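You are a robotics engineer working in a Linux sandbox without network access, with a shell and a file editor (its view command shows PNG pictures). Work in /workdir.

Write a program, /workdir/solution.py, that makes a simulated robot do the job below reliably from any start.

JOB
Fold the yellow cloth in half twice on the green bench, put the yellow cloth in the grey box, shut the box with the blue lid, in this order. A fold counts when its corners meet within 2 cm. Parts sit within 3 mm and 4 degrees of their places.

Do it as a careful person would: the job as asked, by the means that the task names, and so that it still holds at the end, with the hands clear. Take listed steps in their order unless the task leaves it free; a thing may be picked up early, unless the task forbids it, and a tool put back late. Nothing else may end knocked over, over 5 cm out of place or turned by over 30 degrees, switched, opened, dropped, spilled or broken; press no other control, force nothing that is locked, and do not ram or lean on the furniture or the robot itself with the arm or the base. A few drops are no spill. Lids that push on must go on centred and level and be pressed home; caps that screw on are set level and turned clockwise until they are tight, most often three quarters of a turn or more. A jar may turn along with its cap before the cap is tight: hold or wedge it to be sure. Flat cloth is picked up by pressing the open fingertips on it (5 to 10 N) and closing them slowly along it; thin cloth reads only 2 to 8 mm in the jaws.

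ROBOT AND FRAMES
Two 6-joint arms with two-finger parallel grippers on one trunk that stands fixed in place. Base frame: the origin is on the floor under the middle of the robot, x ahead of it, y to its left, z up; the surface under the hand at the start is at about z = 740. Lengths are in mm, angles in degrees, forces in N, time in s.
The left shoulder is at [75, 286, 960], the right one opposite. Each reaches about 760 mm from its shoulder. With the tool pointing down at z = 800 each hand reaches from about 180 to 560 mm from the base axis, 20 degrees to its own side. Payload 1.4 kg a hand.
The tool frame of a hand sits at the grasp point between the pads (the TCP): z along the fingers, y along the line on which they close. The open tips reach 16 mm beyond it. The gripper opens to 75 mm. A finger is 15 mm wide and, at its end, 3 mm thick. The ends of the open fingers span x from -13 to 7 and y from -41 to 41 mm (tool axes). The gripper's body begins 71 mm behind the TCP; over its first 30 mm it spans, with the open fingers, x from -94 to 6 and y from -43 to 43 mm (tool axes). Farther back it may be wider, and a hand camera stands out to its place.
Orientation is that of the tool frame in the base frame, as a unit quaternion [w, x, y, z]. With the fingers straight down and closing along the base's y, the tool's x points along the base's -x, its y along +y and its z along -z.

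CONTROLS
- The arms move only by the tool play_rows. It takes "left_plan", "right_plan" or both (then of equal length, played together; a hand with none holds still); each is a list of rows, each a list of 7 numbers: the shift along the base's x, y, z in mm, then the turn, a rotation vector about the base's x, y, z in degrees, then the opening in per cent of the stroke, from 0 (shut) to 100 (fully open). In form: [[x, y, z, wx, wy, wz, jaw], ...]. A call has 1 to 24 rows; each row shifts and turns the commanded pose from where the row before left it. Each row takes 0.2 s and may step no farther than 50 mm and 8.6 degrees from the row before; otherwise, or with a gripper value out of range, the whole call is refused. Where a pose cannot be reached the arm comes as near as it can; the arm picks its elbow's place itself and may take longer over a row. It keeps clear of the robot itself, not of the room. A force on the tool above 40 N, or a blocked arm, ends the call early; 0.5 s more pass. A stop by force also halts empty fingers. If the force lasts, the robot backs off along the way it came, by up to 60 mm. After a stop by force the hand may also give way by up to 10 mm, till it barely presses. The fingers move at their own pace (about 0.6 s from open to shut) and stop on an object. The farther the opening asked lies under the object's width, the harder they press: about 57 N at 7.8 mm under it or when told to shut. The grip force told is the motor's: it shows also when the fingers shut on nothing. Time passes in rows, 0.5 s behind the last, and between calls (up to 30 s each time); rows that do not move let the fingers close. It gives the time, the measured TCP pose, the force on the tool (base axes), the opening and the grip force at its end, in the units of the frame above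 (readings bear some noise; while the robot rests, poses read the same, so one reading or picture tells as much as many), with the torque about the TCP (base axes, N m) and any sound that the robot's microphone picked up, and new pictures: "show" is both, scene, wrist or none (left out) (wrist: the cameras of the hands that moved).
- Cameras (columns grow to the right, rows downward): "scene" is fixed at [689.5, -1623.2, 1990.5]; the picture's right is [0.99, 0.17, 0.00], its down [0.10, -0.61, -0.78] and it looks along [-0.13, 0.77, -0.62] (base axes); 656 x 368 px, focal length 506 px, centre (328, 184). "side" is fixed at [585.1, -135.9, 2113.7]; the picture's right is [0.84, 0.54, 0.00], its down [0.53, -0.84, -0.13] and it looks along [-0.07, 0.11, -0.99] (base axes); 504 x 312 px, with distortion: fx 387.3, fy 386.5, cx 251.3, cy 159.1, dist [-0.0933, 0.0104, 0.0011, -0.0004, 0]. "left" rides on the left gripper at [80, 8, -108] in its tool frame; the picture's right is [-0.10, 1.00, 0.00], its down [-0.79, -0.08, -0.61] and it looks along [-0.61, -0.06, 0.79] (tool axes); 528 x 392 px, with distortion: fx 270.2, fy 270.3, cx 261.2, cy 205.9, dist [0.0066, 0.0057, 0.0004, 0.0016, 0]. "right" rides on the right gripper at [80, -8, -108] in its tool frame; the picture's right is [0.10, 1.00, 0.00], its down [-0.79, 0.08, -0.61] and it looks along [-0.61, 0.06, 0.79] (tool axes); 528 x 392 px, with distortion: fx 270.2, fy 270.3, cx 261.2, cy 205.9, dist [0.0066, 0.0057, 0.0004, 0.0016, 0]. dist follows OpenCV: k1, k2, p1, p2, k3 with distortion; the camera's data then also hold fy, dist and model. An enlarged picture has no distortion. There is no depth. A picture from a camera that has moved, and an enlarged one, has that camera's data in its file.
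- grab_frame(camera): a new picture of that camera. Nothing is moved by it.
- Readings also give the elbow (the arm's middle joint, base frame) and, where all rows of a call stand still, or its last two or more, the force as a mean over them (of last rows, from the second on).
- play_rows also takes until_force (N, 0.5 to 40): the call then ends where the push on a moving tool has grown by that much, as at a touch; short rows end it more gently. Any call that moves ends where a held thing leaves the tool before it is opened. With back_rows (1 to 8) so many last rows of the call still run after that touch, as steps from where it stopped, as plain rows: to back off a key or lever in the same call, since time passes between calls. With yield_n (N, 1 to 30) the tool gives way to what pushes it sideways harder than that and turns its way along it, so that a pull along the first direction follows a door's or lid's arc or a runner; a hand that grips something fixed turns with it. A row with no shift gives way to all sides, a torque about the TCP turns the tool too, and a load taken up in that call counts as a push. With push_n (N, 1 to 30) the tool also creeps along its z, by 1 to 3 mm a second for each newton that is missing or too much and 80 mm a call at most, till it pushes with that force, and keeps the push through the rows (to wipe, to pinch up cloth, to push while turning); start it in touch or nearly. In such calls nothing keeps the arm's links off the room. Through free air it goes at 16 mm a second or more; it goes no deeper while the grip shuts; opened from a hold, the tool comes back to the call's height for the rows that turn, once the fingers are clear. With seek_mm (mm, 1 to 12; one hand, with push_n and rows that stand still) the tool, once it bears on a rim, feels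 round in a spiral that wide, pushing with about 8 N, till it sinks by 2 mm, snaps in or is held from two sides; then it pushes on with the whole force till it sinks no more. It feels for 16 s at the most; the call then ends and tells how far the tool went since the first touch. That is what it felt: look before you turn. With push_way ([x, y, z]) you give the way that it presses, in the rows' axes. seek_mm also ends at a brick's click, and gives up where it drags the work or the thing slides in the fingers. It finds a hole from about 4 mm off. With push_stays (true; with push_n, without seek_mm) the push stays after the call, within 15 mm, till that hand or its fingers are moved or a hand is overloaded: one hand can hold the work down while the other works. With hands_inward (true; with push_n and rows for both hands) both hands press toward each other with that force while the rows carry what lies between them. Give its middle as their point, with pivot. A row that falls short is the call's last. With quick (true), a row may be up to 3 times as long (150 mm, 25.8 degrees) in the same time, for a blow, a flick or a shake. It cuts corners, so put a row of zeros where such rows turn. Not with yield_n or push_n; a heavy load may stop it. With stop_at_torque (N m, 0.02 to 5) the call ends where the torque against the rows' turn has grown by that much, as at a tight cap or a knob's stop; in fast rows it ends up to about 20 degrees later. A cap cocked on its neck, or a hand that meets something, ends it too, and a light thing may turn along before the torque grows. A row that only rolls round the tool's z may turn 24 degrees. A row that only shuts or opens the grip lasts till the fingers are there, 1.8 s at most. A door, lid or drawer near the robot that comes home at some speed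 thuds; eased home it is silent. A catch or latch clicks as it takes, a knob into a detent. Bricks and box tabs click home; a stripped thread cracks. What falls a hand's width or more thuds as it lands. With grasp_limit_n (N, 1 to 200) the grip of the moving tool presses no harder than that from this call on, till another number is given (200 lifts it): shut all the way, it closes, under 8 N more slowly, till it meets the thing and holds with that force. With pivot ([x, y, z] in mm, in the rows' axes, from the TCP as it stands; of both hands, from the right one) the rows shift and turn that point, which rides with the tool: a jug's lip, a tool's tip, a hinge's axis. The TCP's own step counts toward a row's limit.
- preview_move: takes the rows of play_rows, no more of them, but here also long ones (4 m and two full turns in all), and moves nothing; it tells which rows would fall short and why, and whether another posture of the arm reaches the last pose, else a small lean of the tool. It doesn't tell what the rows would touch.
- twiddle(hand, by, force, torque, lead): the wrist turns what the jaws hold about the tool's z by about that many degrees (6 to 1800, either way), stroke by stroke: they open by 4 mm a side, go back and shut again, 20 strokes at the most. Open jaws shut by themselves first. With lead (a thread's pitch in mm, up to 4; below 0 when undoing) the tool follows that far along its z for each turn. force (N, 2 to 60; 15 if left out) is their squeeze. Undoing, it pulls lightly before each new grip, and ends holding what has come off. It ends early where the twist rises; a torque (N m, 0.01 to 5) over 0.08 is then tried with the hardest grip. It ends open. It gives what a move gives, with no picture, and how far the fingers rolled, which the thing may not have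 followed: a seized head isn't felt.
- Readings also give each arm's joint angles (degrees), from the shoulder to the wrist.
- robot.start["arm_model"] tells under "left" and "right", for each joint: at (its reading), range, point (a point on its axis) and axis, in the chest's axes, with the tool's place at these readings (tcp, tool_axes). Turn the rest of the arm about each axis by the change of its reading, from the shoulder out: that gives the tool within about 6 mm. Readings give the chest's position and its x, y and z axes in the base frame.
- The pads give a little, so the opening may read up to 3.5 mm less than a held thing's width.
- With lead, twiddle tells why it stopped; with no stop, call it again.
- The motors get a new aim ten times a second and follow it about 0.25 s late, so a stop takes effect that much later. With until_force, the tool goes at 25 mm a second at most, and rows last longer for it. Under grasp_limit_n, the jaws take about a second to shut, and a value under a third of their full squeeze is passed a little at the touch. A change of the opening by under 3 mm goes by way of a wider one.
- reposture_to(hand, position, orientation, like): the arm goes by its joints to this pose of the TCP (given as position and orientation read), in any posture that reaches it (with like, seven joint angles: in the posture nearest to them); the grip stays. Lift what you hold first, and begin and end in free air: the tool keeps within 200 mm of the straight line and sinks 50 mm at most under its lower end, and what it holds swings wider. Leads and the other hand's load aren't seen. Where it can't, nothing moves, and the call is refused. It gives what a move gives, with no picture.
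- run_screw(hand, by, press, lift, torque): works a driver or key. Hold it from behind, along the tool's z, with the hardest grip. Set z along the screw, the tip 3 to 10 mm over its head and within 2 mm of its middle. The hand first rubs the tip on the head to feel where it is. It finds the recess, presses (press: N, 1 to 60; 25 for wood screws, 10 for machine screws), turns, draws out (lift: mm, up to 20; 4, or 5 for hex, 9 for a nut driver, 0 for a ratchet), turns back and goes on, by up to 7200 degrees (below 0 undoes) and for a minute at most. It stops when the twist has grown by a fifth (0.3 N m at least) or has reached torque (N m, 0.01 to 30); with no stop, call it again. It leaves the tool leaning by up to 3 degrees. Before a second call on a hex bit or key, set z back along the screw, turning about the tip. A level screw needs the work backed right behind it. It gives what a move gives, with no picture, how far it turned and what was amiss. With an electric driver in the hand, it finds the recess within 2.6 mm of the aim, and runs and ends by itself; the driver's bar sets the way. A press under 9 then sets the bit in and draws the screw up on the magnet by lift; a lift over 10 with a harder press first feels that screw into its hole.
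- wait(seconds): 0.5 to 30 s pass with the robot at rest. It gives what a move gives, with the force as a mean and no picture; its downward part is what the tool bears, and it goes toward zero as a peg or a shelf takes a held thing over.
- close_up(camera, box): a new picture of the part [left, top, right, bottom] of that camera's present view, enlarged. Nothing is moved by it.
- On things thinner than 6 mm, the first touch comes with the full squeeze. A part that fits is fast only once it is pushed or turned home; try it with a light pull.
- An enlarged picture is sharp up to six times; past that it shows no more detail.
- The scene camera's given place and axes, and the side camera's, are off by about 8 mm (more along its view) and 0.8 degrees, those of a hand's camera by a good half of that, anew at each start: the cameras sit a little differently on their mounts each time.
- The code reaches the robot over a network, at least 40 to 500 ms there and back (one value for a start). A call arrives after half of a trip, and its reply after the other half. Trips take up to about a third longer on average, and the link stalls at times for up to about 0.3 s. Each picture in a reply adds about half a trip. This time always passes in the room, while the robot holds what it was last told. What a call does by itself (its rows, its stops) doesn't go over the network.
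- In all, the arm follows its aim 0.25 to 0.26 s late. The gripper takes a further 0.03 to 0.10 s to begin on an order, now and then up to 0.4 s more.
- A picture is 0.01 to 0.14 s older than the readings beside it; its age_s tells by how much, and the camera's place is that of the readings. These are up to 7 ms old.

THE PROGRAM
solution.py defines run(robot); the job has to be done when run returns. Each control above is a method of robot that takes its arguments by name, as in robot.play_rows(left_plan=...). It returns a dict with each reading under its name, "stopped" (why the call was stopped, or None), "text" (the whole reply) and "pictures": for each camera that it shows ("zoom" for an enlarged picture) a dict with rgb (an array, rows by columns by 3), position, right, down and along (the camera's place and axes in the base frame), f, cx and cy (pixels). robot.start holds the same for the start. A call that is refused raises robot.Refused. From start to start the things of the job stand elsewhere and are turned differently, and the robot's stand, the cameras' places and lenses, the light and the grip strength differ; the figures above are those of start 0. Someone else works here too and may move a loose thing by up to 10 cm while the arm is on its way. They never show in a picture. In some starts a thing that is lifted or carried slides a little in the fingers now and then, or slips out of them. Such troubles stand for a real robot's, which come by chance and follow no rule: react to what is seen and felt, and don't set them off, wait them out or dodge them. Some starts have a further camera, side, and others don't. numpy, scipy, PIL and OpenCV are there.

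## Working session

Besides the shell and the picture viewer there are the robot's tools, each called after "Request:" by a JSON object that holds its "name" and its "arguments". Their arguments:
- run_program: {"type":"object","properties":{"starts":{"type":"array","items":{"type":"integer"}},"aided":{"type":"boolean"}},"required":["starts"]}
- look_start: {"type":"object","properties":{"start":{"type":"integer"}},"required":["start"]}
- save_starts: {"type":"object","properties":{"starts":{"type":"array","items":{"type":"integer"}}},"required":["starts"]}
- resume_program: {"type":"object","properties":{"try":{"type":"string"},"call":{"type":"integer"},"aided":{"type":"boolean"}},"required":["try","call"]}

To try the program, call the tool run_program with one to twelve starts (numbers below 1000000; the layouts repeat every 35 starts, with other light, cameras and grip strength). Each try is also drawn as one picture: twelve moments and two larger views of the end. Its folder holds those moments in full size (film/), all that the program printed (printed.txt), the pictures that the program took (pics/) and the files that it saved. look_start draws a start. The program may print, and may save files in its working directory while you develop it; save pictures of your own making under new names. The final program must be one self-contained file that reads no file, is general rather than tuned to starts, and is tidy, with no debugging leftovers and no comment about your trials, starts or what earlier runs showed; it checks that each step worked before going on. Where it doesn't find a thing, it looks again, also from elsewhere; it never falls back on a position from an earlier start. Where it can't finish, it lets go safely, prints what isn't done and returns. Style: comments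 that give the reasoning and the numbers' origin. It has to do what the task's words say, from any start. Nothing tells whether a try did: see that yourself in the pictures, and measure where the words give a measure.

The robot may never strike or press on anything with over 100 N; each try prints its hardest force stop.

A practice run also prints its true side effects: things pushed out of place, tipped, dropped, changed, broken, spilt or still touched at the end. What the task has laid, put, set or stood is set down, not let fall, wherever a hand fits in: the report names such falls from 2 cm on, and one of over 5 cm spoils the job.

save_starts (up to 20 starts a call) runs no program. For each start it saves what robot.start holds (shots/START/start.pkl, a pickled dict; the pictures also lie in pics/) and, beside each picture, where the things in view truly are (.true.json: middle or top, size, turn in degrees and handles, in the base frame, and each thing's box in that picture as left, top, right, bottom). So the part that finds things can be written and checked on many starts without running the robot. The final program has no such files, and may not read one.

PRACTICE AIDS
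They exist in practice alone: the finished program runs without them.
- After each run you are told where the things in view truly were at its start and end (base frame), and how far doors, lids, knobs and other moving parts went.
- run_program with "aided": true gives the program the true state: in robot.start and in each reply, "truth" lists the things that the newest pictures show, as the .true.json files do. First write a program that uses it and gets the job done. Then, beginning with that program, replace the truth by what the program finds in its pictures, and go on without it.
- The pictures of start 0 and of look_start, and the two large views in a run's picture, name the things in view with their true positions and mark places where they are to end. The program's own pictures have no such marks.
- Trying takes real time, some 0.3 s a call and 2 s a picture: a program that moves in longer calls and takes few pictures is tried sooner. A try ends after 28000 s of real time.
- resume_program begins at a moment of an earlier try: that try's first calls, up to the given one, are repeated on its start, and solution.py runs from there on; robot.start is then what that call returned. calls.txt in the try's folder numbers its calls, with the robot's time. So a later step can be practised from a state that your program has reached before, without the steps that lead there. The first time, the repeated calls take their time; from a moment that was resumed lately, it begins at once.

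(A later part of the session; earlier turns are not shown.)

Request:
{"name": "run_program", "arguments": {"starts": [0], "aided": true}}

```text
start 0: the program ran to its end; ended at 39 s after 38 calls; force stops 0; side effects: none; picture: runs/003_start0/film.png
truly, at the start (base frame, mm): yellow cloth middle [379.0, -26.0, 741.0]; green bench top [549.0, 0.0, 740.0], turned -90.0 degrees; box top [400.0, -320.0, 744.0], turned -90.0 degrees; blue lid middle [392.0, 344.0, 758.0], turned -119.0 degrees; grey box middle [400.0, -320.0, 762.0], turned -90.0 degrees
truly, at the end (base frame, mm): yellow cloth middle [379.0, -26.0, 741.0]; green bench top [549.0, 0.0, 740.0], turned -90.0 degrees; box top [400.0, -320.0, 744.0], turned -90.0 degrees; blue lid middle [392.0, 344.0, 758.0], turned -119.0 degrees; grey box middle [400.0, -320.0, 762.0], turned -90.0 degrees
5.5] None
24.4 [364.8, 265.7, 908.8] [-0.004, 0.002, 1.0, 0.002] [1.5, 0.3, 0.3] [5.7, 19.3, 0.0, 98.3, 62.8, 90.2, 5.5] None
25.3 [365.6, 266.4, 907.6] [-0.001, 0.001, 1.0, 0.002] [2.1, -0.5, 0.5] [5.6, 19.3, 0.0, 98.5, 62.3, 90.2, 5.5] None
26.2 [364.2, 266.6, 904.5] [-0.003, 0.001, 1.0, 0.002] [1.5, -0.3, 0.9] [5.6, 19.3, 0.0, 99.3, 61.7, 90.2, 5.5] None
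27.1 [364.9, 266.7, 901.5] [0.0, 0.001, 1.0, 0.002] [-0.2, -0.9, -0.7] [5.5, 19.4, 0.0, 99.9, 60.8, 90.2, 5.4] None
28.0 [365.3, 266.8, 900.3] [0.001, 0.001, 1.0, 0.001] [-0.2, -0.5, 0.8] [5.5, 19.4, 0.0, 100.1, 60.4, 90.2, 5.4] None
28.9 [364.7, 265.7, 900.6] [0.0, 0.003, 1.0, 0.002] [-3.4, 0.1, -0.9] [5.7, 19.4, 0.0, 100.1, 60.6, 90.2, 5.4] None
29.9 [364.6, 266.7, 902.4] [-0.002, 0.002, 1.0, 0.002] [-0.6, 0.7, -0.1] [5.5, 19.3, 0.0, 99.7, 61.1, 90.2, 5.4] None
30.8 [363.9, 266.3, 904.1] [-0.002, 0.002, 1.0, 0.002] [1.0, -0.5, -0.2] [5.6, 19.3, 0.0, 99.4, 61.7, 90.2, 5.4] None
31.7 [364.8, 266.8, 906.8] [-0.002, 0.001, 1.0, 0.002] [-2.0, -0.3, -0.4] [5.5, 19.3, 0.0, 98.7, 62.3, 90.2, 5.4] None
34.4 [366.7, 266.6, 811.5] [0.001, 0.002, 1.0, 0.001] [0.6, 0.0, 0.7] [5.5, 27.8, 0.0, 110.1, 42.0, 90.2, 5.4] None
left hand would fall short: row 4, 5, 6, 7, 8 (row 4: joint 4 at its end (1 is at the shoulder); short by 22.0 mm and 0.0 degrees; no clear posture reaches the last pose from here)
['stopped', 'text', 'left hand would fall short', 'truth', 'pictures']
time_s: 36.5
left_position: [365.6, 266.8, 809.7]
left_orientation: [0.0, 0.003, 1.0, 0.002]
left_ft_force: [-0.2, -0.8, 0.5]
left_mean force: [0.8, -0.23, 0.3]
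left_ft_torque: [-0.02, 0.02, -0.04]
left_gripper_width: 0.1
left_finger_force: 37.8
left_joint angles: [5.5, 27.9, 0.0, 110.4, 41.7, 90.2, 5.3]
left_elbow: [204.9, 287.7, 1191.7]
right_position: [324.2, -224.1, 960.1]
right_orientation: [-0.003, 0.001, 1.0, 0.002]
right_ft_force: [0.5, 0.2, -0.8]
right_mean force: [-0.08, -0.12, 0.13]
right_ft_torque: [-0.03, 0.0, -0.01]
right_gripper_width: 75.0
right_finger_force: 0.1
right_joint angles: [13.7, 10.2, 0.0, 98.0, 72.0, 89.7, 13.8]
right_elbow: [126.2, -285.9, 1218.2]
left joints allow a turn about the tool's z of: [130.0, -110.0]
chest position: [0.2, -0.1, 960.0]
chest axes: [[1.0, 0.0, 0.0], [0.0, 1.0, 0.0], [0.0, 0.0, 1.0]]
3.93 times; it has an f, cx and cy of its own
taken ['stopped', 'text', 'taken', 'truth', 'pictures']
38.6 [364.9, 266.8, 838.1] [-0.002, 0.001, 1.0, 0.0] [2.7, -0.5, -0.5] [5.5, 24.8, 0.0, 107.8, 47.6, 90.0, 5.3] None
```

```bash
cd /workdir; ls runs/003_start0 runs/003_start0/*/; head -c 7000 runs/003_start0/printed.txt | tail -c 5000; head -20 runs/003_start0/calls.txt
```

```text
runs/003_start0:
calls.txt
film
film.png
pics
printed.txt
solution.py

runs/003_start0/film/:
00_0s.png
01_5s.png
02_5s.png
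03_8s.png
04_13s.png
05_19s.png
06_19s.png
07_24s.png
08_30s.png
09_34s.png
10_34s.png
11_39s.png

runs/003_start0/pics/:
000_left.json
000_left.png
000_right.json
000_right.png
000_scene.json
000_scene.png
000_side.json
000_side.png
001_zoom.json
001_zoom.png
002_zoom.json
002_zoom.png
003_zoom.json
003_zoom.png
009_left.json
009_left.png
009_scene.json
009_scene.png
038_left.json
038_left.png
038_scene.json
038_scene.png
040_left.json
040_left.png
041_zoom.json
041_zoom.png
042_side.json
042_side.png
043_left.json
043_left.png
per_width: 75.0
right_finger_force: 0.1
right_joint angles: [13.7, 10.3, 0.0, 98.0, 72.0, 89.7, 13.8]
right_elbow: [126.2, -285.9, 1218.2]
left joints allow a turn about the tool's z of: [170.0, -70.0]
chest position: [0.2, -0.1, 960.0]
chest axes: [[1.0, 0.0, 0.0], [0.0, 1.0, 0.0], [0.0, 0.0, 1.0]]
3.1 [264.9, 66.1, 1009.8] [-0.001, 0.001, 1.0, 0.001] [-0.3, 0.2, 0.3] [43.2, 15.9, 0.0, 79.6, 84.6, 90.0, 43.1] None
4.2 [264.9, 66.1, 1009.8] [-0.001, 0.001, 1.0, 0.001] [0.6, 0.3, -0.3] [43.2, 15.9, 0.0, 79.6, 84.6, 90.0, 43.1] None
5.4 [264.9, 66.1, 1009.8] [-0.001, 0.001, 1.0, 0.001] [0.2, 0.5, 0.3] [43.2, 15.9, 0.0, 79.6, 84.6, 90.0, 43.1] None
8.1 [364.8, 264.2, 911.8] [0.001, 0.001, 1.0, 0.001] [0.3, 0.0, 0.0] [6.0, 18.7, 0.0, 98.3, 62.9, 90.1, 5.9] None
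10.0 [364.7, 264.1, 911.8] [0.001, 0.001, 1.0, 0.001] [-0.4, 0.5, 1.1] [6.0, 18.7, 0.0, 98.3, 62.9, 90.2, 5.9] None
11.1 [364.7, 264.1, 911.8] [0.001, 0.001, 1.0, 0.001] [-0.1, -0.6, 0.5] [6.0, 18.7, 0.0, 98.3, 62.9, 90.2, 5.9] None
12.2 [364.7, 264.2, 911.8] [0.001, 0.001, 1.0, 0.001] [-0.4, -0.3, 0.2] [6.0, 18.7, 0.0, 98.3, 62.9, 90.2, 5.9] None
13.3 [364.7, 264.2, 911.8] [0.001, 0.001, 1.0, 0.001] [0.4, 0.0, 0.4] [6.0, 18.7, 0.0, 98.4, 62.9, 90.2, 5.9] None
14.2 [364.8, 264.6, 910.8] [-0.001, 0.001, 1.0, 0.002] [-0.7, -0.4, -0.4] [5.9, 18.9, 0.0, 98.3, 62.9, 90.2, 5.8] None
15.1 [364.8, 265.0, 910.4] [-0.002, 0.001, 1.0, 0.002] [-1.8, -0.1, -0.9] [5.8, 19.0, 0.0, 98.2, 62.9, 90.2, 5.7] None
16.1 [367.0, 265.0, 910.6] [0.0, 0.001, 1.0, 0.002] [0.3, -0.9, 0.1] [5.8, 19.3, 0.0, 97.8, 62.9, 90.2, 5.7] None
17.0 [368.0, 264.9, 910.8] [0.0, 0.002, 1.0, 0.002] [-3.9, 0.8, -1.7] [5.8, 19.5, 0.0, 97.5, 63.1, 90.2, 5.6] None
17.9 [369.3, 265.6, 910.5] [0.0, 0.001, 1.0, 0.002] [-1.9, 0.3, -0.7] [5.6, 19.8, 0.0, 97.2, 63.0, 90.2, 5.6] None
18.8 [370.5, 265.4, 909.9] [0.0, 0.001, 1.0, 0.002] [-1.5, 0.0, -0.7] [5.6, 20.1, 0.0, 96.9, 63.0, 90.2, 5.6] None
19.7 [370.2, 264.4, 910.0] [0.0, 0.003, 1.0, 0.002] [-0.2, 0.3, 1.8] [5.8, 20.1, 0.0, 97.0, 63.0, 90.2, 5.5] None
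20.6 [370.3, 265.4, 910.0] [0.0, 0.001, 1.0, 0.002] [0.5, -0.4, 0.8] [5.7, 20.0, 0.0, 97.0, 63.0, 90.2, 5.5] None
21.5 [368.8, 265.9, 909.6] [-0.002, 0.001, 1.0, 0.002] [4.7, -0.4, 1.0] [5.6, 19.9, 0.0, 97.3, 63.0, 90.2, 5.5] None
22.4 [365.7, 265.9, 909.3] [-0.003, 0.001, 1.0, 0.001] [1.6, -0.1, -0.2] [5.7, 19.5, 0.0, 98.0, 63.0, 90.2, 5.5] None
23.4 [365.9, 265.5, 908.5] [-0.003, 0.002, 1.0, 0.002] [1.0, -0.6, 0.2] [5.7, 19.5, 0.0, 98.1, 62.8, 90.2, 5.5] None
24.4 [364.8, 265.7, 908.8] [-0.004, 0.002, 1.0, 0.002] [1.5, 0.3, 0.3] [5.7, 19.3, 0.0, 98.3, 62.8, 90.2, 5.5] None
25.3 [365.6, 266.4, 907.6] [-0.001, 0.001, 1.0, 0.002] [2.1, -0.5, 0.5] [5.6, 19.3, 0.0, 98.5, 62.3, 90.2, 5.5] None
26.2 [364.2, 266.6, 904.5] [-0.003, 0.001, 1.0, 0.002] [1.5, -0.3, 0.9] [5.6, 19.3, 0.0, 99.3, 61.7, 90.2, 5.5] None
27.1 [364.9, 266.7, 901.5] [0.0, 0.001, 1.0, 0.002] [-0.2, -0.9, -0.7] [5.5, 19.4, 0.0, 99.9, 60.8, 90.2, 5.4] None
28.0 [365.3, 266.8, 900.3] [0.001, 0.001, 1.0, 0.001] [-0.2, -0.5, 0.8] [5.5, 19.4, 0.0, 100.1, 60.4, 90.2, 5.4] None
28.9 [364.7, 265.7, 900.6] [0.0, 0.003, 1.0, 0.002] [-3.4, 0.1, -0.9] [5.7, 19.4, 0.0, 100.1, 60.6, 90.2, 5.4] None
29.9 [364.6, 266.7, 902.4] [-0.002, 0.002, 1.0, 0.002] [-0.6, 0.7, -0.1] [5.5, 19.3, 0.0, 99.7, 61.1, 90.2, 5.4] None
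30.8 [363.9, 266.3, 904.1] [-0.002, 0.002, 1.0, 0.002] [1.0, -0.5, -0.2] [5.6, 19.3, 0.0, 99.4, 61.7, 90.2, 5.4] None
31.7 [364.8, 266.8, 906.8] [-0.002, 0.001, 1.0, 0.002] [-2.0, -0.3, -0.4] [5.5, 19.3, 0.0, 98.7, 62.3, 90.2, 5.4] None
34.4 [366.7, 266.6, 811.5] [0.001, 0.002, 1.0, 0.001] [0.6, 0.0, 0.7] [5.5, 27.8, 0.0, 110.1, 42.0, 90.2, 5.4] None
left hand would fall short: row 4, 5, 6, 7, 8 (row 4: joint 4 at its end (1 is at the shoulder); short by 22.0 mm and 0.0 degrees; no clear posture reaches the last pose from here)
['stopped', 'text', 'left hand would fall short', 'truth', 'pictures']
time_s: 36.5
left_position: [365.6, 266.8, 809.7]
left_orientation: [0.0, 0.003, 1.0, 0.002]
left_ft_force: [-0.2, -0.8, 0.5]
left_mean force: [0.8, -0.23, 0.3]
left_ft_torque: [-0.02, 0.02, -0.04]
left_gripper_width: 0.1
left_finger_force: 37.8
left_joint angles: [5.5, 27.9, 0.0, 110.4, 41.7, 90.2, 5.3]
left_elbow: [204.9, 287.7, 1191.7]
right_position: [324.2, -224.1, 960.1]
right_orientation: [-0.003, 0.001, 1.0, 0.002]
right_ft_force: [0.5, 0.2, -0.8]
right_mean force: [-0.08, -0.12, 0.13]
right_ft_torque: [-0.03, 0.0, -0.01]
right_gripper_width: 75.0
right_finger_force: 0.1
right_joint angles: [13.7, 10.2, 0.0, 98.0, 72.0, 89.7, 13.8]
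right_elbow: [126.2, -285.9, 1218.2]
left joints allow a turn about the tool's z of: [130.0, -110.0]
chest position: [0.2, -0.1, 960.0]
chest axes: [[1.0, 0.0, 0.0], [0.0, 1.0, 0.0], [0.0, 0.0, 1.0]]
3.93 times; it has an f, cx and cy of its own
taken ['stopped', 'text', 'taken', 'truth', 'pictures']
38.6 [364.9, 266.8, 838.1] [-0.002, 0.001, 1.0, 0.0] [2.7, -0.5, -0.5] [5.5, 24.8, 0.0, 107.8, 47.6, 90.0, 5.3] None
1 0.2 s close_up
2 0.5 s close_up
3 0.8 s close_up
4 2.0 s play_rows
5 3.1 s play_rows
6 4.2 s play_rows
7 5.4 s play_rows
8 8.1 s play_rows
9 10.0 s wait
10 11.1 s play_rows
11 12.2 s play_rows
12 13.3 s play_rows
13 14.2 s play_rows
14 15.1 s play_rows
15 16.1 s play_rows
16 17.0 s play_rows
17 17.9 s play_rows
18 18.8 s play_rows
19 19.7 s play_rows
20 20.6 s play_rows
```

```bash
cd /workdir; cat > dev/mont.py <<'E'
import sys,cv2,numpy as np,os
def mont(files,out,cols=3,w=528):
    ims=[]
    for f in files:
        im=cv2.imread(f) if isinstance(f,str) else f
        h=int(round(im.shape[0]*w/im.shape[1]))
        im=cv2.resize(im,(w,h),interpolation=cv2.INTER_AREA if w<im.shape[1] else cv2.INTER_CUBIC)
        if isinstance(f,str): cv2.putText(im,os.path.basename(f)[:-4],(5,16),0,0.55,(0,0,255),2)
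        ims.append(im)
    rows=[]
    for r in range(0,len(ims),cols):
        rr=ims[r:r+cols]; H=max(i.shape[0] for i in rr)
        rr=[np.pad(i,((0,H-i.shape[0]),(0,0),(0,0))) for i in rr]
        row=np.hstack(rr); rows.append(np.pad(row,((0,0),(0,cols*w-row.shape[1]),(0,0))))
    cv2.imwrite(out,np.vstack(rows))
if __name__=='__main__':
    mont(sys.argv[3:],'/workdir/dev/m.png',int(sys.argv[1]),int(sys.argv[2]))
E
cd runs/003_start0/pics; python3 /workdir/dev/mont.py 3 560 001_zoom.png 002_zoom.png 003_zoom.png 038_left.png 040_left.png 041_zoom.png; cat 041_zoom.json; python3 -c "
import cv2
for f in ['001_zoom','002_zoom','003_zoom','041_zoom']: print(cv2.imread(f+'.png').shape)"
```

```text
{"position": [286.3, 274.0, 918.6], "right": [0.1026, 0.9948, 0.0041], "down": [0.7866, -0.0836, 0.6118], "along": [0.609, -0.0595, -0.791], "f": 1061.4, "cx": 249.3, "cy": 298.1, "age_s": 0.082}(368, 656, 3)
(393, 528, 3)
(393, 528, 3)
(393, 528, 3)
```

View /workdir/dev/m.png

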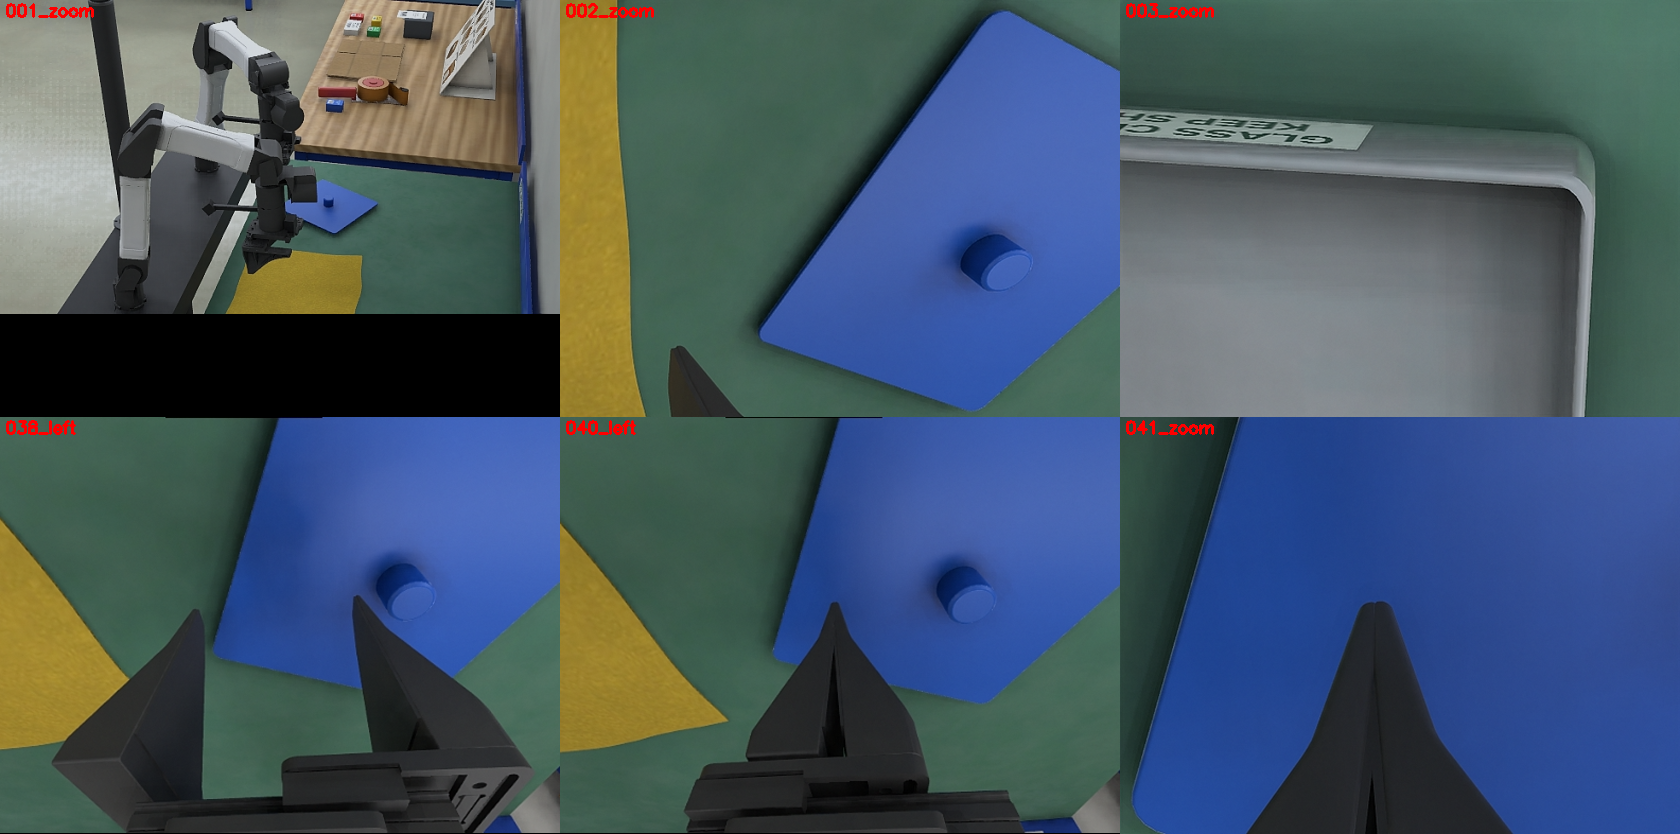

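```bash
cd /workdir; cat > dev/kin.py <<'E'
import numpy as np,pickle
from scipy.spatial.transform import Rotation as R
from scipy.optimize import least_squares
np.set_printoptions(precision=2,suppress=True,linewidth=200)
IDX=[0,1,3,4,5,6]
def rot(v):
    return R.from_rotvec(v).as_matrix()
class Kin:
    def __init__(s,start,h):
        m=start['arm_model'][h]; c=np.array(start['chest position'])
        s.at=np.array(m['at'])[IDX]; s.rng=np.array(m['range'])[IDX]
        s.pt=np.array(m['point'])[IDX]+c; ax=np.array(m['axis'])[IDX]; s.ax=ax/np.linalg.norm(ax,axis=1)[:,None]
        s.tcp=np.array(m['tcp'])+c; s.R=R.from_matrix(np.array(m['tool_axes']).T).as_matrix()
    def fk(s,q):
        Rm=np.eye(3); t=np.zeros(3)
        for i in range(6):
            r=rot(s.ax[i]*np.radians(q[i]-s.at[i]))
            t=t+Rm@(s.pt[i]-r@s.pt[i]); Rm=Rm@r
        return Rm@s.tcp+t,Rm@s.R
    def ik(s,p,Rm,q0=None,margin=0):
        q0=s.at if q0 is None else q0
        def f(q):
            a,b=s.fk(q); return np.r_[a-p,200*R.from_matrix(b@Rm.T).as_rotvec()]
        lo,hi=s.rng[:,0]+margin,s.rng[:,1]-margin
        r=least_squares(f,np.clip(q0,lo+.01,hi-.01),bounds=(lo,hi))
        return r.x,np.linalg.norm(r.fun)
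DOWN=np.diag([-1.,1,-1])
if __name__=='__main__':
    s=pickle.load(open('shots/0/start.pkl','rb'))
    for h in ['left','right']:
        k=Kin(s,h)
        print(k.fk(np.array([0,0,90,90,90,0.])))
    k=Kin(s,'left')
    print(k.fk(np.array([5.5, 27.9, 110.4, 41.7, 90.2, 5.3])))
    for i in [1,2,3,4]:
        s2=pickle.load(open(f'shots/{i}/start.pkl','rb'))
        for h in ['left','right']:
            print(Kin(s2,h).fk(np.array([0,0,90,90,90,0.]))[0], Kin(s,h).fk(np.array(s2[h+'_joint angles'])[IDX])[0]-s2[h+'_position'])
    for z in [756,820,900,1000]:
      for tilt in [-20,0,10,20,30,40,50,60]:
        ok=[]
        q=None
        for r in range(100,800,10):
            Rm=rot(np.array([0,-np.radians(tilt),0]))@DOWN
            q,e=k.ik(np.array([60+r,300,z]),Rm,np.array([0,30,100,40,90,0.]))
            if e<0.5: ok.append(r); qq=q
        print(z,tilt,min(ok),max(ok),qq)
E
python3 dev/kin.py
```

```text
(array([ 281.13,  299.89, 1043.67]), array([[-1., -0., -0.],
       [-0.,  1., -0.],
       [ 0., -0., -1.]]))
(array([ 281.2 , -300.13, 1043.72]), array([[-1.,  0., -0.],
       [ 0.,  1.,  0.],
       [ 0.,  0., -1.]]))
(array([365.91, 266.96, 809.94]), array([[-1.,  0.,  0.],
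       [ 0.,  1.,  0.],
       [-0.,  0., -1.]]))
[ 281.21  299.86 1043.75] [-0.09  0.19  0.06]
[ 281.19 -300.07 1043.77] [-0.    0.1  -0.26]
[ 280.99  299.92 1043.69] [ 0.37  0.02 -0.07]
[ 281.01 -300.08 1043.71] [0.08 0.28 0.06]
[ 280.81  299.9  1043.61] [ 0.08 -0.06 -0.16]
[ 280.79 -300.05 1043.56] [ 0.53  0.02 -0.12]
[ 280.89  299.78 1043.68] [0.18 0.23 0.22]
[ 280.86 -300.16 1043.69] [ 0.42 -0.03 -0.14]
756 -20 100 400 [-0.01 76.74 39.35 83.91 90.01 -0.01]
756 0 100 490 [-0.01 82.27 21.31 76.42 90.01 -0.01]
756 10 100 530 [-0.01 79.23 26.58 64.19 90.   -0.01]
756 20 140 570 [-0.01 77.35 31.16 51.48 90.   -0.01]
756 30 190 610 [-0.01 77.29 33.74 38.97 90.   -0.01]
756 40 230 650 [-0.01 79.72 32.87 27.41 90.   -0.01]
756 50 260 690 [-0.01 86.77 23.97 19.26 90.   -0.01]
756 60 320 720 [-0.01 92.41 19.23  8.35 90.   -0.  ]
820 -20 100 380 [-0.01 63.26 51.48 85.26 90.01 -0.01]
820 0 100 480 [-0.01 73.22 25.06 81.72 90.01 -0.01]
820 10 100 520 [-0.01 71.21 28.16 70.62 90.   -0.01]
820 20 100 560 [-0.01 69.23 32.88 57.89 90.   -0.01]
820 30 100 610 [-0.01 77.36 19.03 53.61 90.   -0.01]
820 40 190 650 [-0.01 76.86 24.09 39.05 90.   -0.01]
820 50 250 690 [-0.01 84.11 14.84 31.04 90.   -0.01]
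820 60 290 720 [-0.01 82.69 24.55 12.76 90.   -0.  ]
900 -20 100 330 [-0.01 44.22 68.31 87.47 90.01 -0.01]
900 0 100 450 [-0.01 58.56 35.48 85.96 90.01 -0.01]
900 10 100 500 [-0.01 66.1  19.81 84.09 90.   -0.01]
900 20 100 540 [-0.01 62.13 28.46 69.41 90.   -0.01]
900 30 100 590 [-0.01 70.77 13.77 65.41 90.   -0.01]
900 40 100 630 [-0.01 65.71 28.06 46.23 90.   -0.01]
900 50 100 670 [-0.01 66.97 31.11 31.91 90.   -0.01]
900 60 180 710 [-0.01 72.82 26.33 20.85 90.   -0.  ]Traceback (most recent call last):
  File "/workdir/dev/kin.py", line 47, in <module>
    print(z,tilt,min(ok),max(ok),qq)
                 ~~~^^^^
ValueError: min() iterable argument is empty
```

```bash
cd /workdir; cat > dev/lib0.py <<'E'
import numpy as np, time, pickle, cv2
from scipy.spatial.transform import Rotation as Rot
from scipy.optimize import least_squares
np.set_printoptions(precision=1,suppress=True,linewidth=200)
IDX=[0,1,3,4,5,6]
def rot(v): return Rot.from_rotvec(np.radians(v)).as_matrix()
def rotvec(M): return np.degrees(Rot.from_matrix(M).as_rotvec())
DOWN=np.diag([-1.,1,-1])
def ori(yaw=0,tilt=0,side=0):
    return rot([0,0,yaw])@rot([side,0,0])@rot([0,-tilt,0])@DOWN
class Kin:
    def __init__(s,start,h):
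        m=start['arm_model'][h]; c=np.array(start['chest position'])
        s.at=np.array(m['at'])[IDX]; s.rng=np.array(m['range'])[IDX]
        s.pt=np.array(m['point'])[IDX]+c; ax=np.array(m['axis'])[IDX]; s.ax=ax/np.linalg.norm(ax,axis=1)[:,None]
        s.tcp=np.array(m['tcp'])+c; s.R=Rot.from_matrix(np.array(m['tool_axes']).T).as_matrix()
    def fk(s,q):
        Rm=np.eye(3); t=np.zeros(3)
        for i in range(6):
            r=rot(s.ax[i]*(q[i]-s.at[i]))
            t=t+Rm@(s.pt[i]-r@s.pt[i]); Rm=Rm@r
        return Rm@s.tcp+t,Rm@s.R
    def ik(s,p,Rm,q0=None,margin=0):
        q0=s.at if q0 is None else q0
        def f(q):
            a,b=s.fk(q); return np.r_[a-p,3*rotvec(b@Rm.T)]
        lo,hi=s.rng[:,0]+margin,s.rng[:,1]-margin
        r=least_squares(f,np.clip(q0,lo+.01,hi-.01),bounds=(lo,hi))
        return r.x,np.linalg.norm(r.fun)
H=('left','right')
class Bot:
    def __init__(s,robot):
        s.robot=robot; s.r=robot.start; s.jaw={h:(100 if s.r[h+'_gripper_width']>70 else 0 if s.r[h+'_finger_force']>10 else s.r[h+'_gripper_width']/.75) for h in H}; s.log=[]
        if 'arm_model' in robot.start: s.kin={h:Kin(robot.start,h) for h in H}
    def pose(s,h):
        q=s.r[h+'_orientation']; return np.array(s.r[h+'_position']),Rot.from_quat([*q[1:],q[0]]).as_matrix()
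    def play(s,plans,**kw):
        n=len(next(iter(plans.values())))
        for i in range(0,n,24):
            k=dict(kw)
            if i+24<n: k.pop('show',None)
            s.r=s.robot.play_rows(**{h+'_plan':[[float(x) for x in r] for r in p[i:i+24]] for h,p in plans.items()},**k)
            for h,p in plans.items(): s.jaw[h]=p[i:i+24][-1][6]
            if s.r['stopped']: print('stopped:',s.r['stopped']); break
        return s.r
    def path(s,paths,step=30,turn=7,jaw=None,**kw):
        """paths: hand -> list of (p,R)"""
        cur={h:s.pose(h) for h in paths}; plans={h:[] for h in paths}
        for k in range(len(next(iter(paths.values())))):
            d={}
            for h in paths:
                p,Rm=paths[h][k]; Rm=cur[h][1] if Rm is None else Rm
                d[h]=np.r_[np.array(p)-cur[h][0],rotvec(Rm@cur[h][1].T)]; cur[h]=(np.array(p,float),Rm)
            n=max(1,*[int(np.ceil(max(np.linalg.norm(v[:3])/step,np.linalg.norm(v[3:])/turn))) for v in d.values()])
            for h in paths: plans[h]+=[[*(d[h]/n),s.jaw[h] if jaw is None else jaw]]*n
        return s.play(plans,**kw)
    def move(s,t,**kw): return s.path({h:[v] for h,v in t.items()},**kw)
    def show(s,tag,hs=H):
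        for h in hs:
            p,Rm=s.pose(h); print(tag,h,s.r['time_s'],p,rotvec(Rm@DOWN.T),'F',s.r[h+'_ft_force'],s.r.get(h+'_mean force'),'w',s.r[h+'_gripper_width'],s.r[h+'_finger_force'])
    def thing(s,name,r=None):
        for t in (r or s.r).get('truth',[]):
            if t['name']==name: return t
E
cat > dev/e_cal.py <<'E'
def run(robot):
    b=Bot(robot); rng=np.random.default_rng(1); recs=[robot.start]
    c=np.array(b.thing('yellow cloth')['centre'])
    n=0
    while n<22:
        t={}
        for h,sg in (('left',1),('right',-1)):
            for _ in range(500):
                p=np.array([rng.uniform(280,620),sg*rng.uniform(110,380),rng.uniform(850,1030)])
                az=np.degrees(np.arctan2(p[1]-sg*300,p[0]-60))
                Rm=ori(rng.uniform(-60,60)+az/2,rng.uniform(-25,35),rng.uniform(-20,20))
                q,e=b.kin[h].ik(p,Rm,np.array([0,30,100,40,90,0.]),4)
                cam=p+Rm@[80,0,-108]; d=Rm@[-.45,0,.89]; hit=cam+d*(740-cam[2])/d[2]
                if e<.5 and abs(hit[0]-c[0])<90 and -40<sg*(hit[1]-c[1])<260 and sg*cam[1]>90: break
            t[h]=(p,Rm)
        b.move(t,step=40); r=robot.wait(seconds=0.5); b.r=r
        r=dict(r); r['pictures']={}
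        for h in H: r['pictures'].update(robot.grab_frame(camera=h)['pictures'])
        recs.append(r); n+=1
        for h in H: print(n,h,b.pose(h)[0]-t[h][0],rotvec(b.pose(h)[1]@t[h][1].T),r[h+'_mean force'])
    pickle.dump(recs,open('recs.pkl','wb'))
E
cat dev/lib0.py dev/e_cal.py > solution.py
```

```text
(no output)
```

Request:
{"name": "run_program", "arguments": {"starts": [1,12], "aided": true}}

```text
start 1: the program ran to its end; ended at 98 s after 88 calls; force stops 0; side effects: none; picture: runs/004_start1/film.png
truly, at the start (base frame, mm): yellow cloth middle [479.0, -72.0, 741.0]; green bench top [599.0, -50.0, 740.0], turned -90.0 degrees; box top [450.0, -370.0, 744.0], turned -90.0 degrees; blue lid middle [436.0, 246.0, 758.0], turned 1.0 degrees; grey box middle [450.0, -370.0, 762.0], turned -90.0 degrees
truly, at the end (base frame, mm): yellow cloth middle [479.0, -72.0, 741.0]; green bench top [599.0, -50.0, 740.0], turned -90.0 degrees; box top [450.0, -370.0, 744.0], turned -90.0 degrees; blue lid middle [436.0, 246.0, 758.0], turned 1.0 degrees; grey box middle [450.0, -370.0, 762.0], turned -90.0 degrees
0.6 -0. ] [-0.93, 0.63, -0.33]
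3 left [-1.6  0.   0.3] [ 0.2 -0.5 -0.1] [-1.74, 0.39, -0.84]
3 right [ 0.9 -2.3  0. ] [-0.1  0.3 -0.1] [-0.72, -0.68, -0.27]
4 left [ 2.6 -1.8  2.4] [-0.5 -0.5  0.6] [-0.17, 0.15, 0.11]
4 right [-1.4  0.2  0.8] [-0.9  0.1 -0.3] [1.21, 0.27, -0.23]
5 left [-2.5 -0.1 -1.6] [ 0.2  0.2 -0.1] [-1.63, 0.21, -0.39]
5 right [-0.7 -1.  -1.4] [ 0.8 -0.2  0.7] [-0.71, -0.84, -0.16]
6 left [ 0.   3.5 -0.1] [ 0.5  0.3 -0.5] [-1.91, 0.44, -0.54]
6 right [-0.1  1.1  3.4] [-0.7 -0.4  0.1] [-1.46, -0.39, -0.51]
7 left [ 2.3 -2.2 -1.2] [-0.4  0.5  0.4] [1.03, -0.39, -0.11]
7 right [ 0.1 -0.1 -3.2] [ 0.2  0.3 -0.6] [0.62, -0.07, -0.53]
8 left [-3.   0.7 -0.8] [ 0.2  0.  -0.5] [-0.61, 0.38, -0.62]
8 right [-2.1  0.2 -0.2] [ 0.2 -0.1  0.4] [-0.95, -0.83, -0.61]
9 left [ 1.5 -0.8  4.3] [ 0.4 -0.2 -0. ] [-2.05, 0.09, -0.4]
9 right [0.9 0.7 0.9] [-0.2  0.3  0.3] [-0.9, 0.32, -0.24]
10 left [ 3.9 -0.1 -1.3] [0.3 0.1 0.8] [0.34, -0.1, 0.17]
10 right [ 0.5 -0.7 -0.9] [ 0.5 -0.1 -0.4] [0.61, -0.13, 0.11]
11 left [-4.2 -0.5  0.4] [ 0.2 -0.3 -0.4] [-0.65, -0.04, -0.35]
11 right [ 0.6 -0.6  0.2] [-0.3 -0.5 -0.3] [-0.75, -0.72, -0.45]
12 left [0.8 1.8 1.7] [-0.8 -0.1 -0.1] [-0.64, 0.42, 0.06]
12 right [-0.2  2.3  0.7] [ 0.6 -0.2  0.7] [0.4, 0.36, 0.68]
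13 left [-0.3 -1.1 -1.4] [ 0.2 -0.2  0.3] [-1.58, 0.61, -0.26]
13 right [ 1.2 -1.6 -2.6] [-0.1 -0.5 -0.6] [1.18, -0.13, 0.19]
14 left [4.1 0.8 1.5] [-0.3 -0.6 -0.7] [-0.52, -0.01, 0.34]
14 right [-0.3 -1.7 -1.5] [-0.1  0.4  0.5] [1.48, 0.27, 0.39]
15 left [-2.1 -0.8 -4.1] [0.2 0.6 1.4] [0.72, -0.91, 0.24]
15 right [-0.9  1.   2. ] [-0.   0.3  0.3] [1.14, 0.27, 0.14]
16 left [-1.2  0.2  0.6] [ 0.1 -0.4 -0.3] [0.02, -0.36, -0.04]
16 right [-0.8  0.2  1. ] [ 0.5 -0.3 -0.5] [-1.46, -0.19, -0.22]
17 left [0.8 2.6 1.8] [0.2 0.1 0.2] [0.72, -0.18, 0.21]
17 right [1.3 0.4 0.6] [ 0.5 -0.   0.4] [-0.45, -0.31, 0.2]
18 left [-1.6 -0.9 -0.3] [-0.6 -0.  -0.2] [-0.14, 0.32, -0.33]
18 right [ 0.  -0.2 -0.4] [-0.6  0.4 -0.4] [0.38, 0.39, -0.38]
19 left [ 1.2 -3.5 -0.5] [-0.  -0.4  0.1] [-1.96, 0.58, -0.57]
19 right [ 0.1 -1.5 -5.3] [0.6 0.5 0.2] [0.11, -0.26, -0.6]
20 left [ 3.7  5.3 -0.7] [0.2 0.5 0.1] [0.8, 0.4, 0.07]
20 right [-0.4 -0.   5.4] [ 0.  -0.5  0.2] [0.08, -0.23, 0.56]
21 left [-3.5 -1.9  0.2] [-0.2 -0.3 -0.5] [-1.69, 0.9, -0.25]
21 right [-1.3 -0.2 -0.3] [-0.5 -0.4 -0.6] [-1.87, -1.1, -0.75]
22 left [ 0.  -0.8 -0.1] [ 0.1  0.6 -0. ] [0.93, -0.4, 0.12]
22 right [ 0.6  2.1 -2. ] [0.2 0.8 0.7] [1.21, 0.16, 0.07]

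start 12: the program ran to its end; ended at 95 s after 88 calls; force stops 0; side effects: none; picture: runs/004_start12/film.png
truly, at the start (base frame, mm): yellow cloth middle [458.0, -19.0, 741.0]; green bench top [599.0, 0.0, 740.0], turned -90.0 degrees; box top [450.0, -320.0, 744.0], turned -90.0 degrees; blue lid middle [472.0, 371.0, 758.0], turned 111.0 degrees; grey box middle [450.0, -320.0, 762.0], turned -90.0 degrees
truly, at the end (base frame, mm): yellow cloth middle [458.0, -19.0, 741.0]; green bench top [599.0, 0.0, 740.0], turned -90.0 degrees; box top [450.0, -320.0, 744.0], turned -90.0 degrees; blue lid middle [472.0, 371.0, 758.0], turned 111.0 degrees; grey box middle [450.0, -320.0, 762.0], turned -90.0 degrees
[-1.15, -0.79, -0.09]
3 left [-2.4 -0.6 -0.4] [ 0.2  0.1 -0.3] [-0.69, -0.2, -0.28]
3 right [ 1.   0.2 -2.1] [-0.4  0.4 -0.4] [0.91, 0.55, 0.15]
4 left [ 1.2 -1.  -0.5] [-0.6  0.1  0.8] [-1.6, 0.52, -0.74]
4 right [-2.1 -1.   0.6] [ 0.1 -0.3  0.3] [-1.41, 0.37, -0.35]
5 left [-0.2  1.6  0.8] [ 0.5 -0.  -0.1] [1.34, -0.03, 0.69]
5 right [ 1.5 -0.6  0.7] [ 0.1 -0.3 -0. ] [-1.13, -0.19, -0.5]
6 left [-0.8  0.3 -0.4] [-0.1  0.   0.1] [-1.36, 0.08, -0.35]
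6 right [-0.8  1.5 -1.1] [0.3 0.2 0. ] [-1.21, 0.24, -0.24]
7 left [-0.  -0.6 -0.5] [-0.2  0.4  0.2] [-1.13, 0.72, -0.99]
7 right [-0.2 -1.7  0. ] [-0.3  0.6 -0.4] [0.91, 0.25, 0.21]
8 left [ 0.2 -1.1 -0.7] [ 0.1  0.2 -0.9] [0.81, -0.37, 0.22]
8 right [-2.2  3.3  0.6] [-0.4 -0.8 -0. ] [-1.54, -0.39, -0.4]
9 left [2.7 0.3 3.8] [-0.2 -0.6  0.7] [0.33, -0.43, 0.41]
9 right [ 3.1 -0.4 -2.4] [-0.5  0.8 -0.5] [1.5, 0.72, 0.07]
10 left [-1.7  0.8 -2.2] [-0.2 -0.4 -0.5] [-0.65, 1.37, -0.83]
10 right [ 1.8 -0.4  1.8] [ 0.5 -0.4  0.6] [0.87, 0.2, 0.36]
11 left [-0.5 -1.2  3.6] [ 0.2 -0.2  0.6] [-0.28, -0.42, 0.61]
11 right [-2.6  1.1  2.5] [-0.2 -0.  -0.6] [0.37, 0.12, 0.19]
12 left [-1.3  4.5 -2.8] [-0.3  0.2 -0.3] [-1.59, 1.48, -1.26]
12 right [-0.   0.1 -5.1] [-0.1  0.4  0.6] [0.08, 0.25, -0.55]
13 left [ 1.2 -3.5  1.6] [ 0.1 -0.4  0.1] [-0.61, -0.29, 0.63]
13 right [ 0.7 -0.4  6. ] [-0.1 -0.8  0.1] [-1.59, -0.36, -0.13]
14 left [-2.2  0.5 -2.9] [ 0.1  0.7 -0.4] [0.05, 0.79, -0.38]
14 right [ 0.4 -0.7 -3.6] [-0.4 -0.5 -0.2] [1.6, 0.69, 0.36]
15 left [ 1.9 -1.   1.2] [ 0.4 -0.2 -0.1] [-1.78, -0.7, -0.74]
15 right [-0.  -1.8  0.4] [-0.3  0.4  0.6] [1.16, 0.2, -0.06]
16 left [-1.4  3.6  0.1] [0.3 0.4 1. ] [-2.0, 0.21, -0.12]
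16 right [ 2.1 -0.1  1.2] [-0.2 -0.4 -0.7] [-1.79, -0.33, -0.58]
17 left [ 1.7 -3.8 -1.7] [ 0.1  0.7 -0.2] [0.69, -1.03, 0.47]
17 right [-1.8  2.3  0.9] [ 0.1  0.4 -0.5] [0.41, 0.64, -0.1]
18 left [-0.8  1.3  0.8] [ 0.1 -0.6  0.4] [-0.69, -0.62, -0.54]
18 right [ 1.  -0.6 -1.3] [ 0.3 -0.5  0.5] [-1.02, -0.28, -0.28]
19 left [-0.4  1.8  0.6] [-0.5  0.1 -0.3] [-1.98, 1.23, -0.96]
19 right [-1.  -1.6  0.8] [-0.1 -0.1  0. ] [-1.61, 0.69, 0.14]
20 left [ 1.6 -2.1  2.7] [ 0.1 -0.1  0.2] [-2.3, 0.81, -0.5]
20 right [-1.6 -0.  -3.2] [0.4 0.6 0.2] [1.72, 0.11, 0.44]
21 left [ 2.7  0.6 -1.4] [ 0.4  0.  -0.1] [0.66, -0.01, 0.43]
21 right [0.7 0.2 4.4] [ 0.2 -0.2 -0.6] [-2.55, -0.48, -0.17]
22 left [-2.1 -1.   0.9] [ 0.4 -0.  -0. ] [-0.01, -0.19, 0.63]
22 right [-1.4 -0.7 -5.1] [0.1 0.5 0.4] [0.59, 0.4, -0.31]
```

```bash
cd /workdir; ls runs/004_start1/; cd runs/004_start1/pics; python3 /workdir/dev/mont.py 6 300 $(ls *_left.png | sed -n 2,13p) $(ls *_right.png | sed -n 2,13p)
```

```text
calls.txt
film
film.png
pics
printed.txt
recs.pkl
solution.py
```

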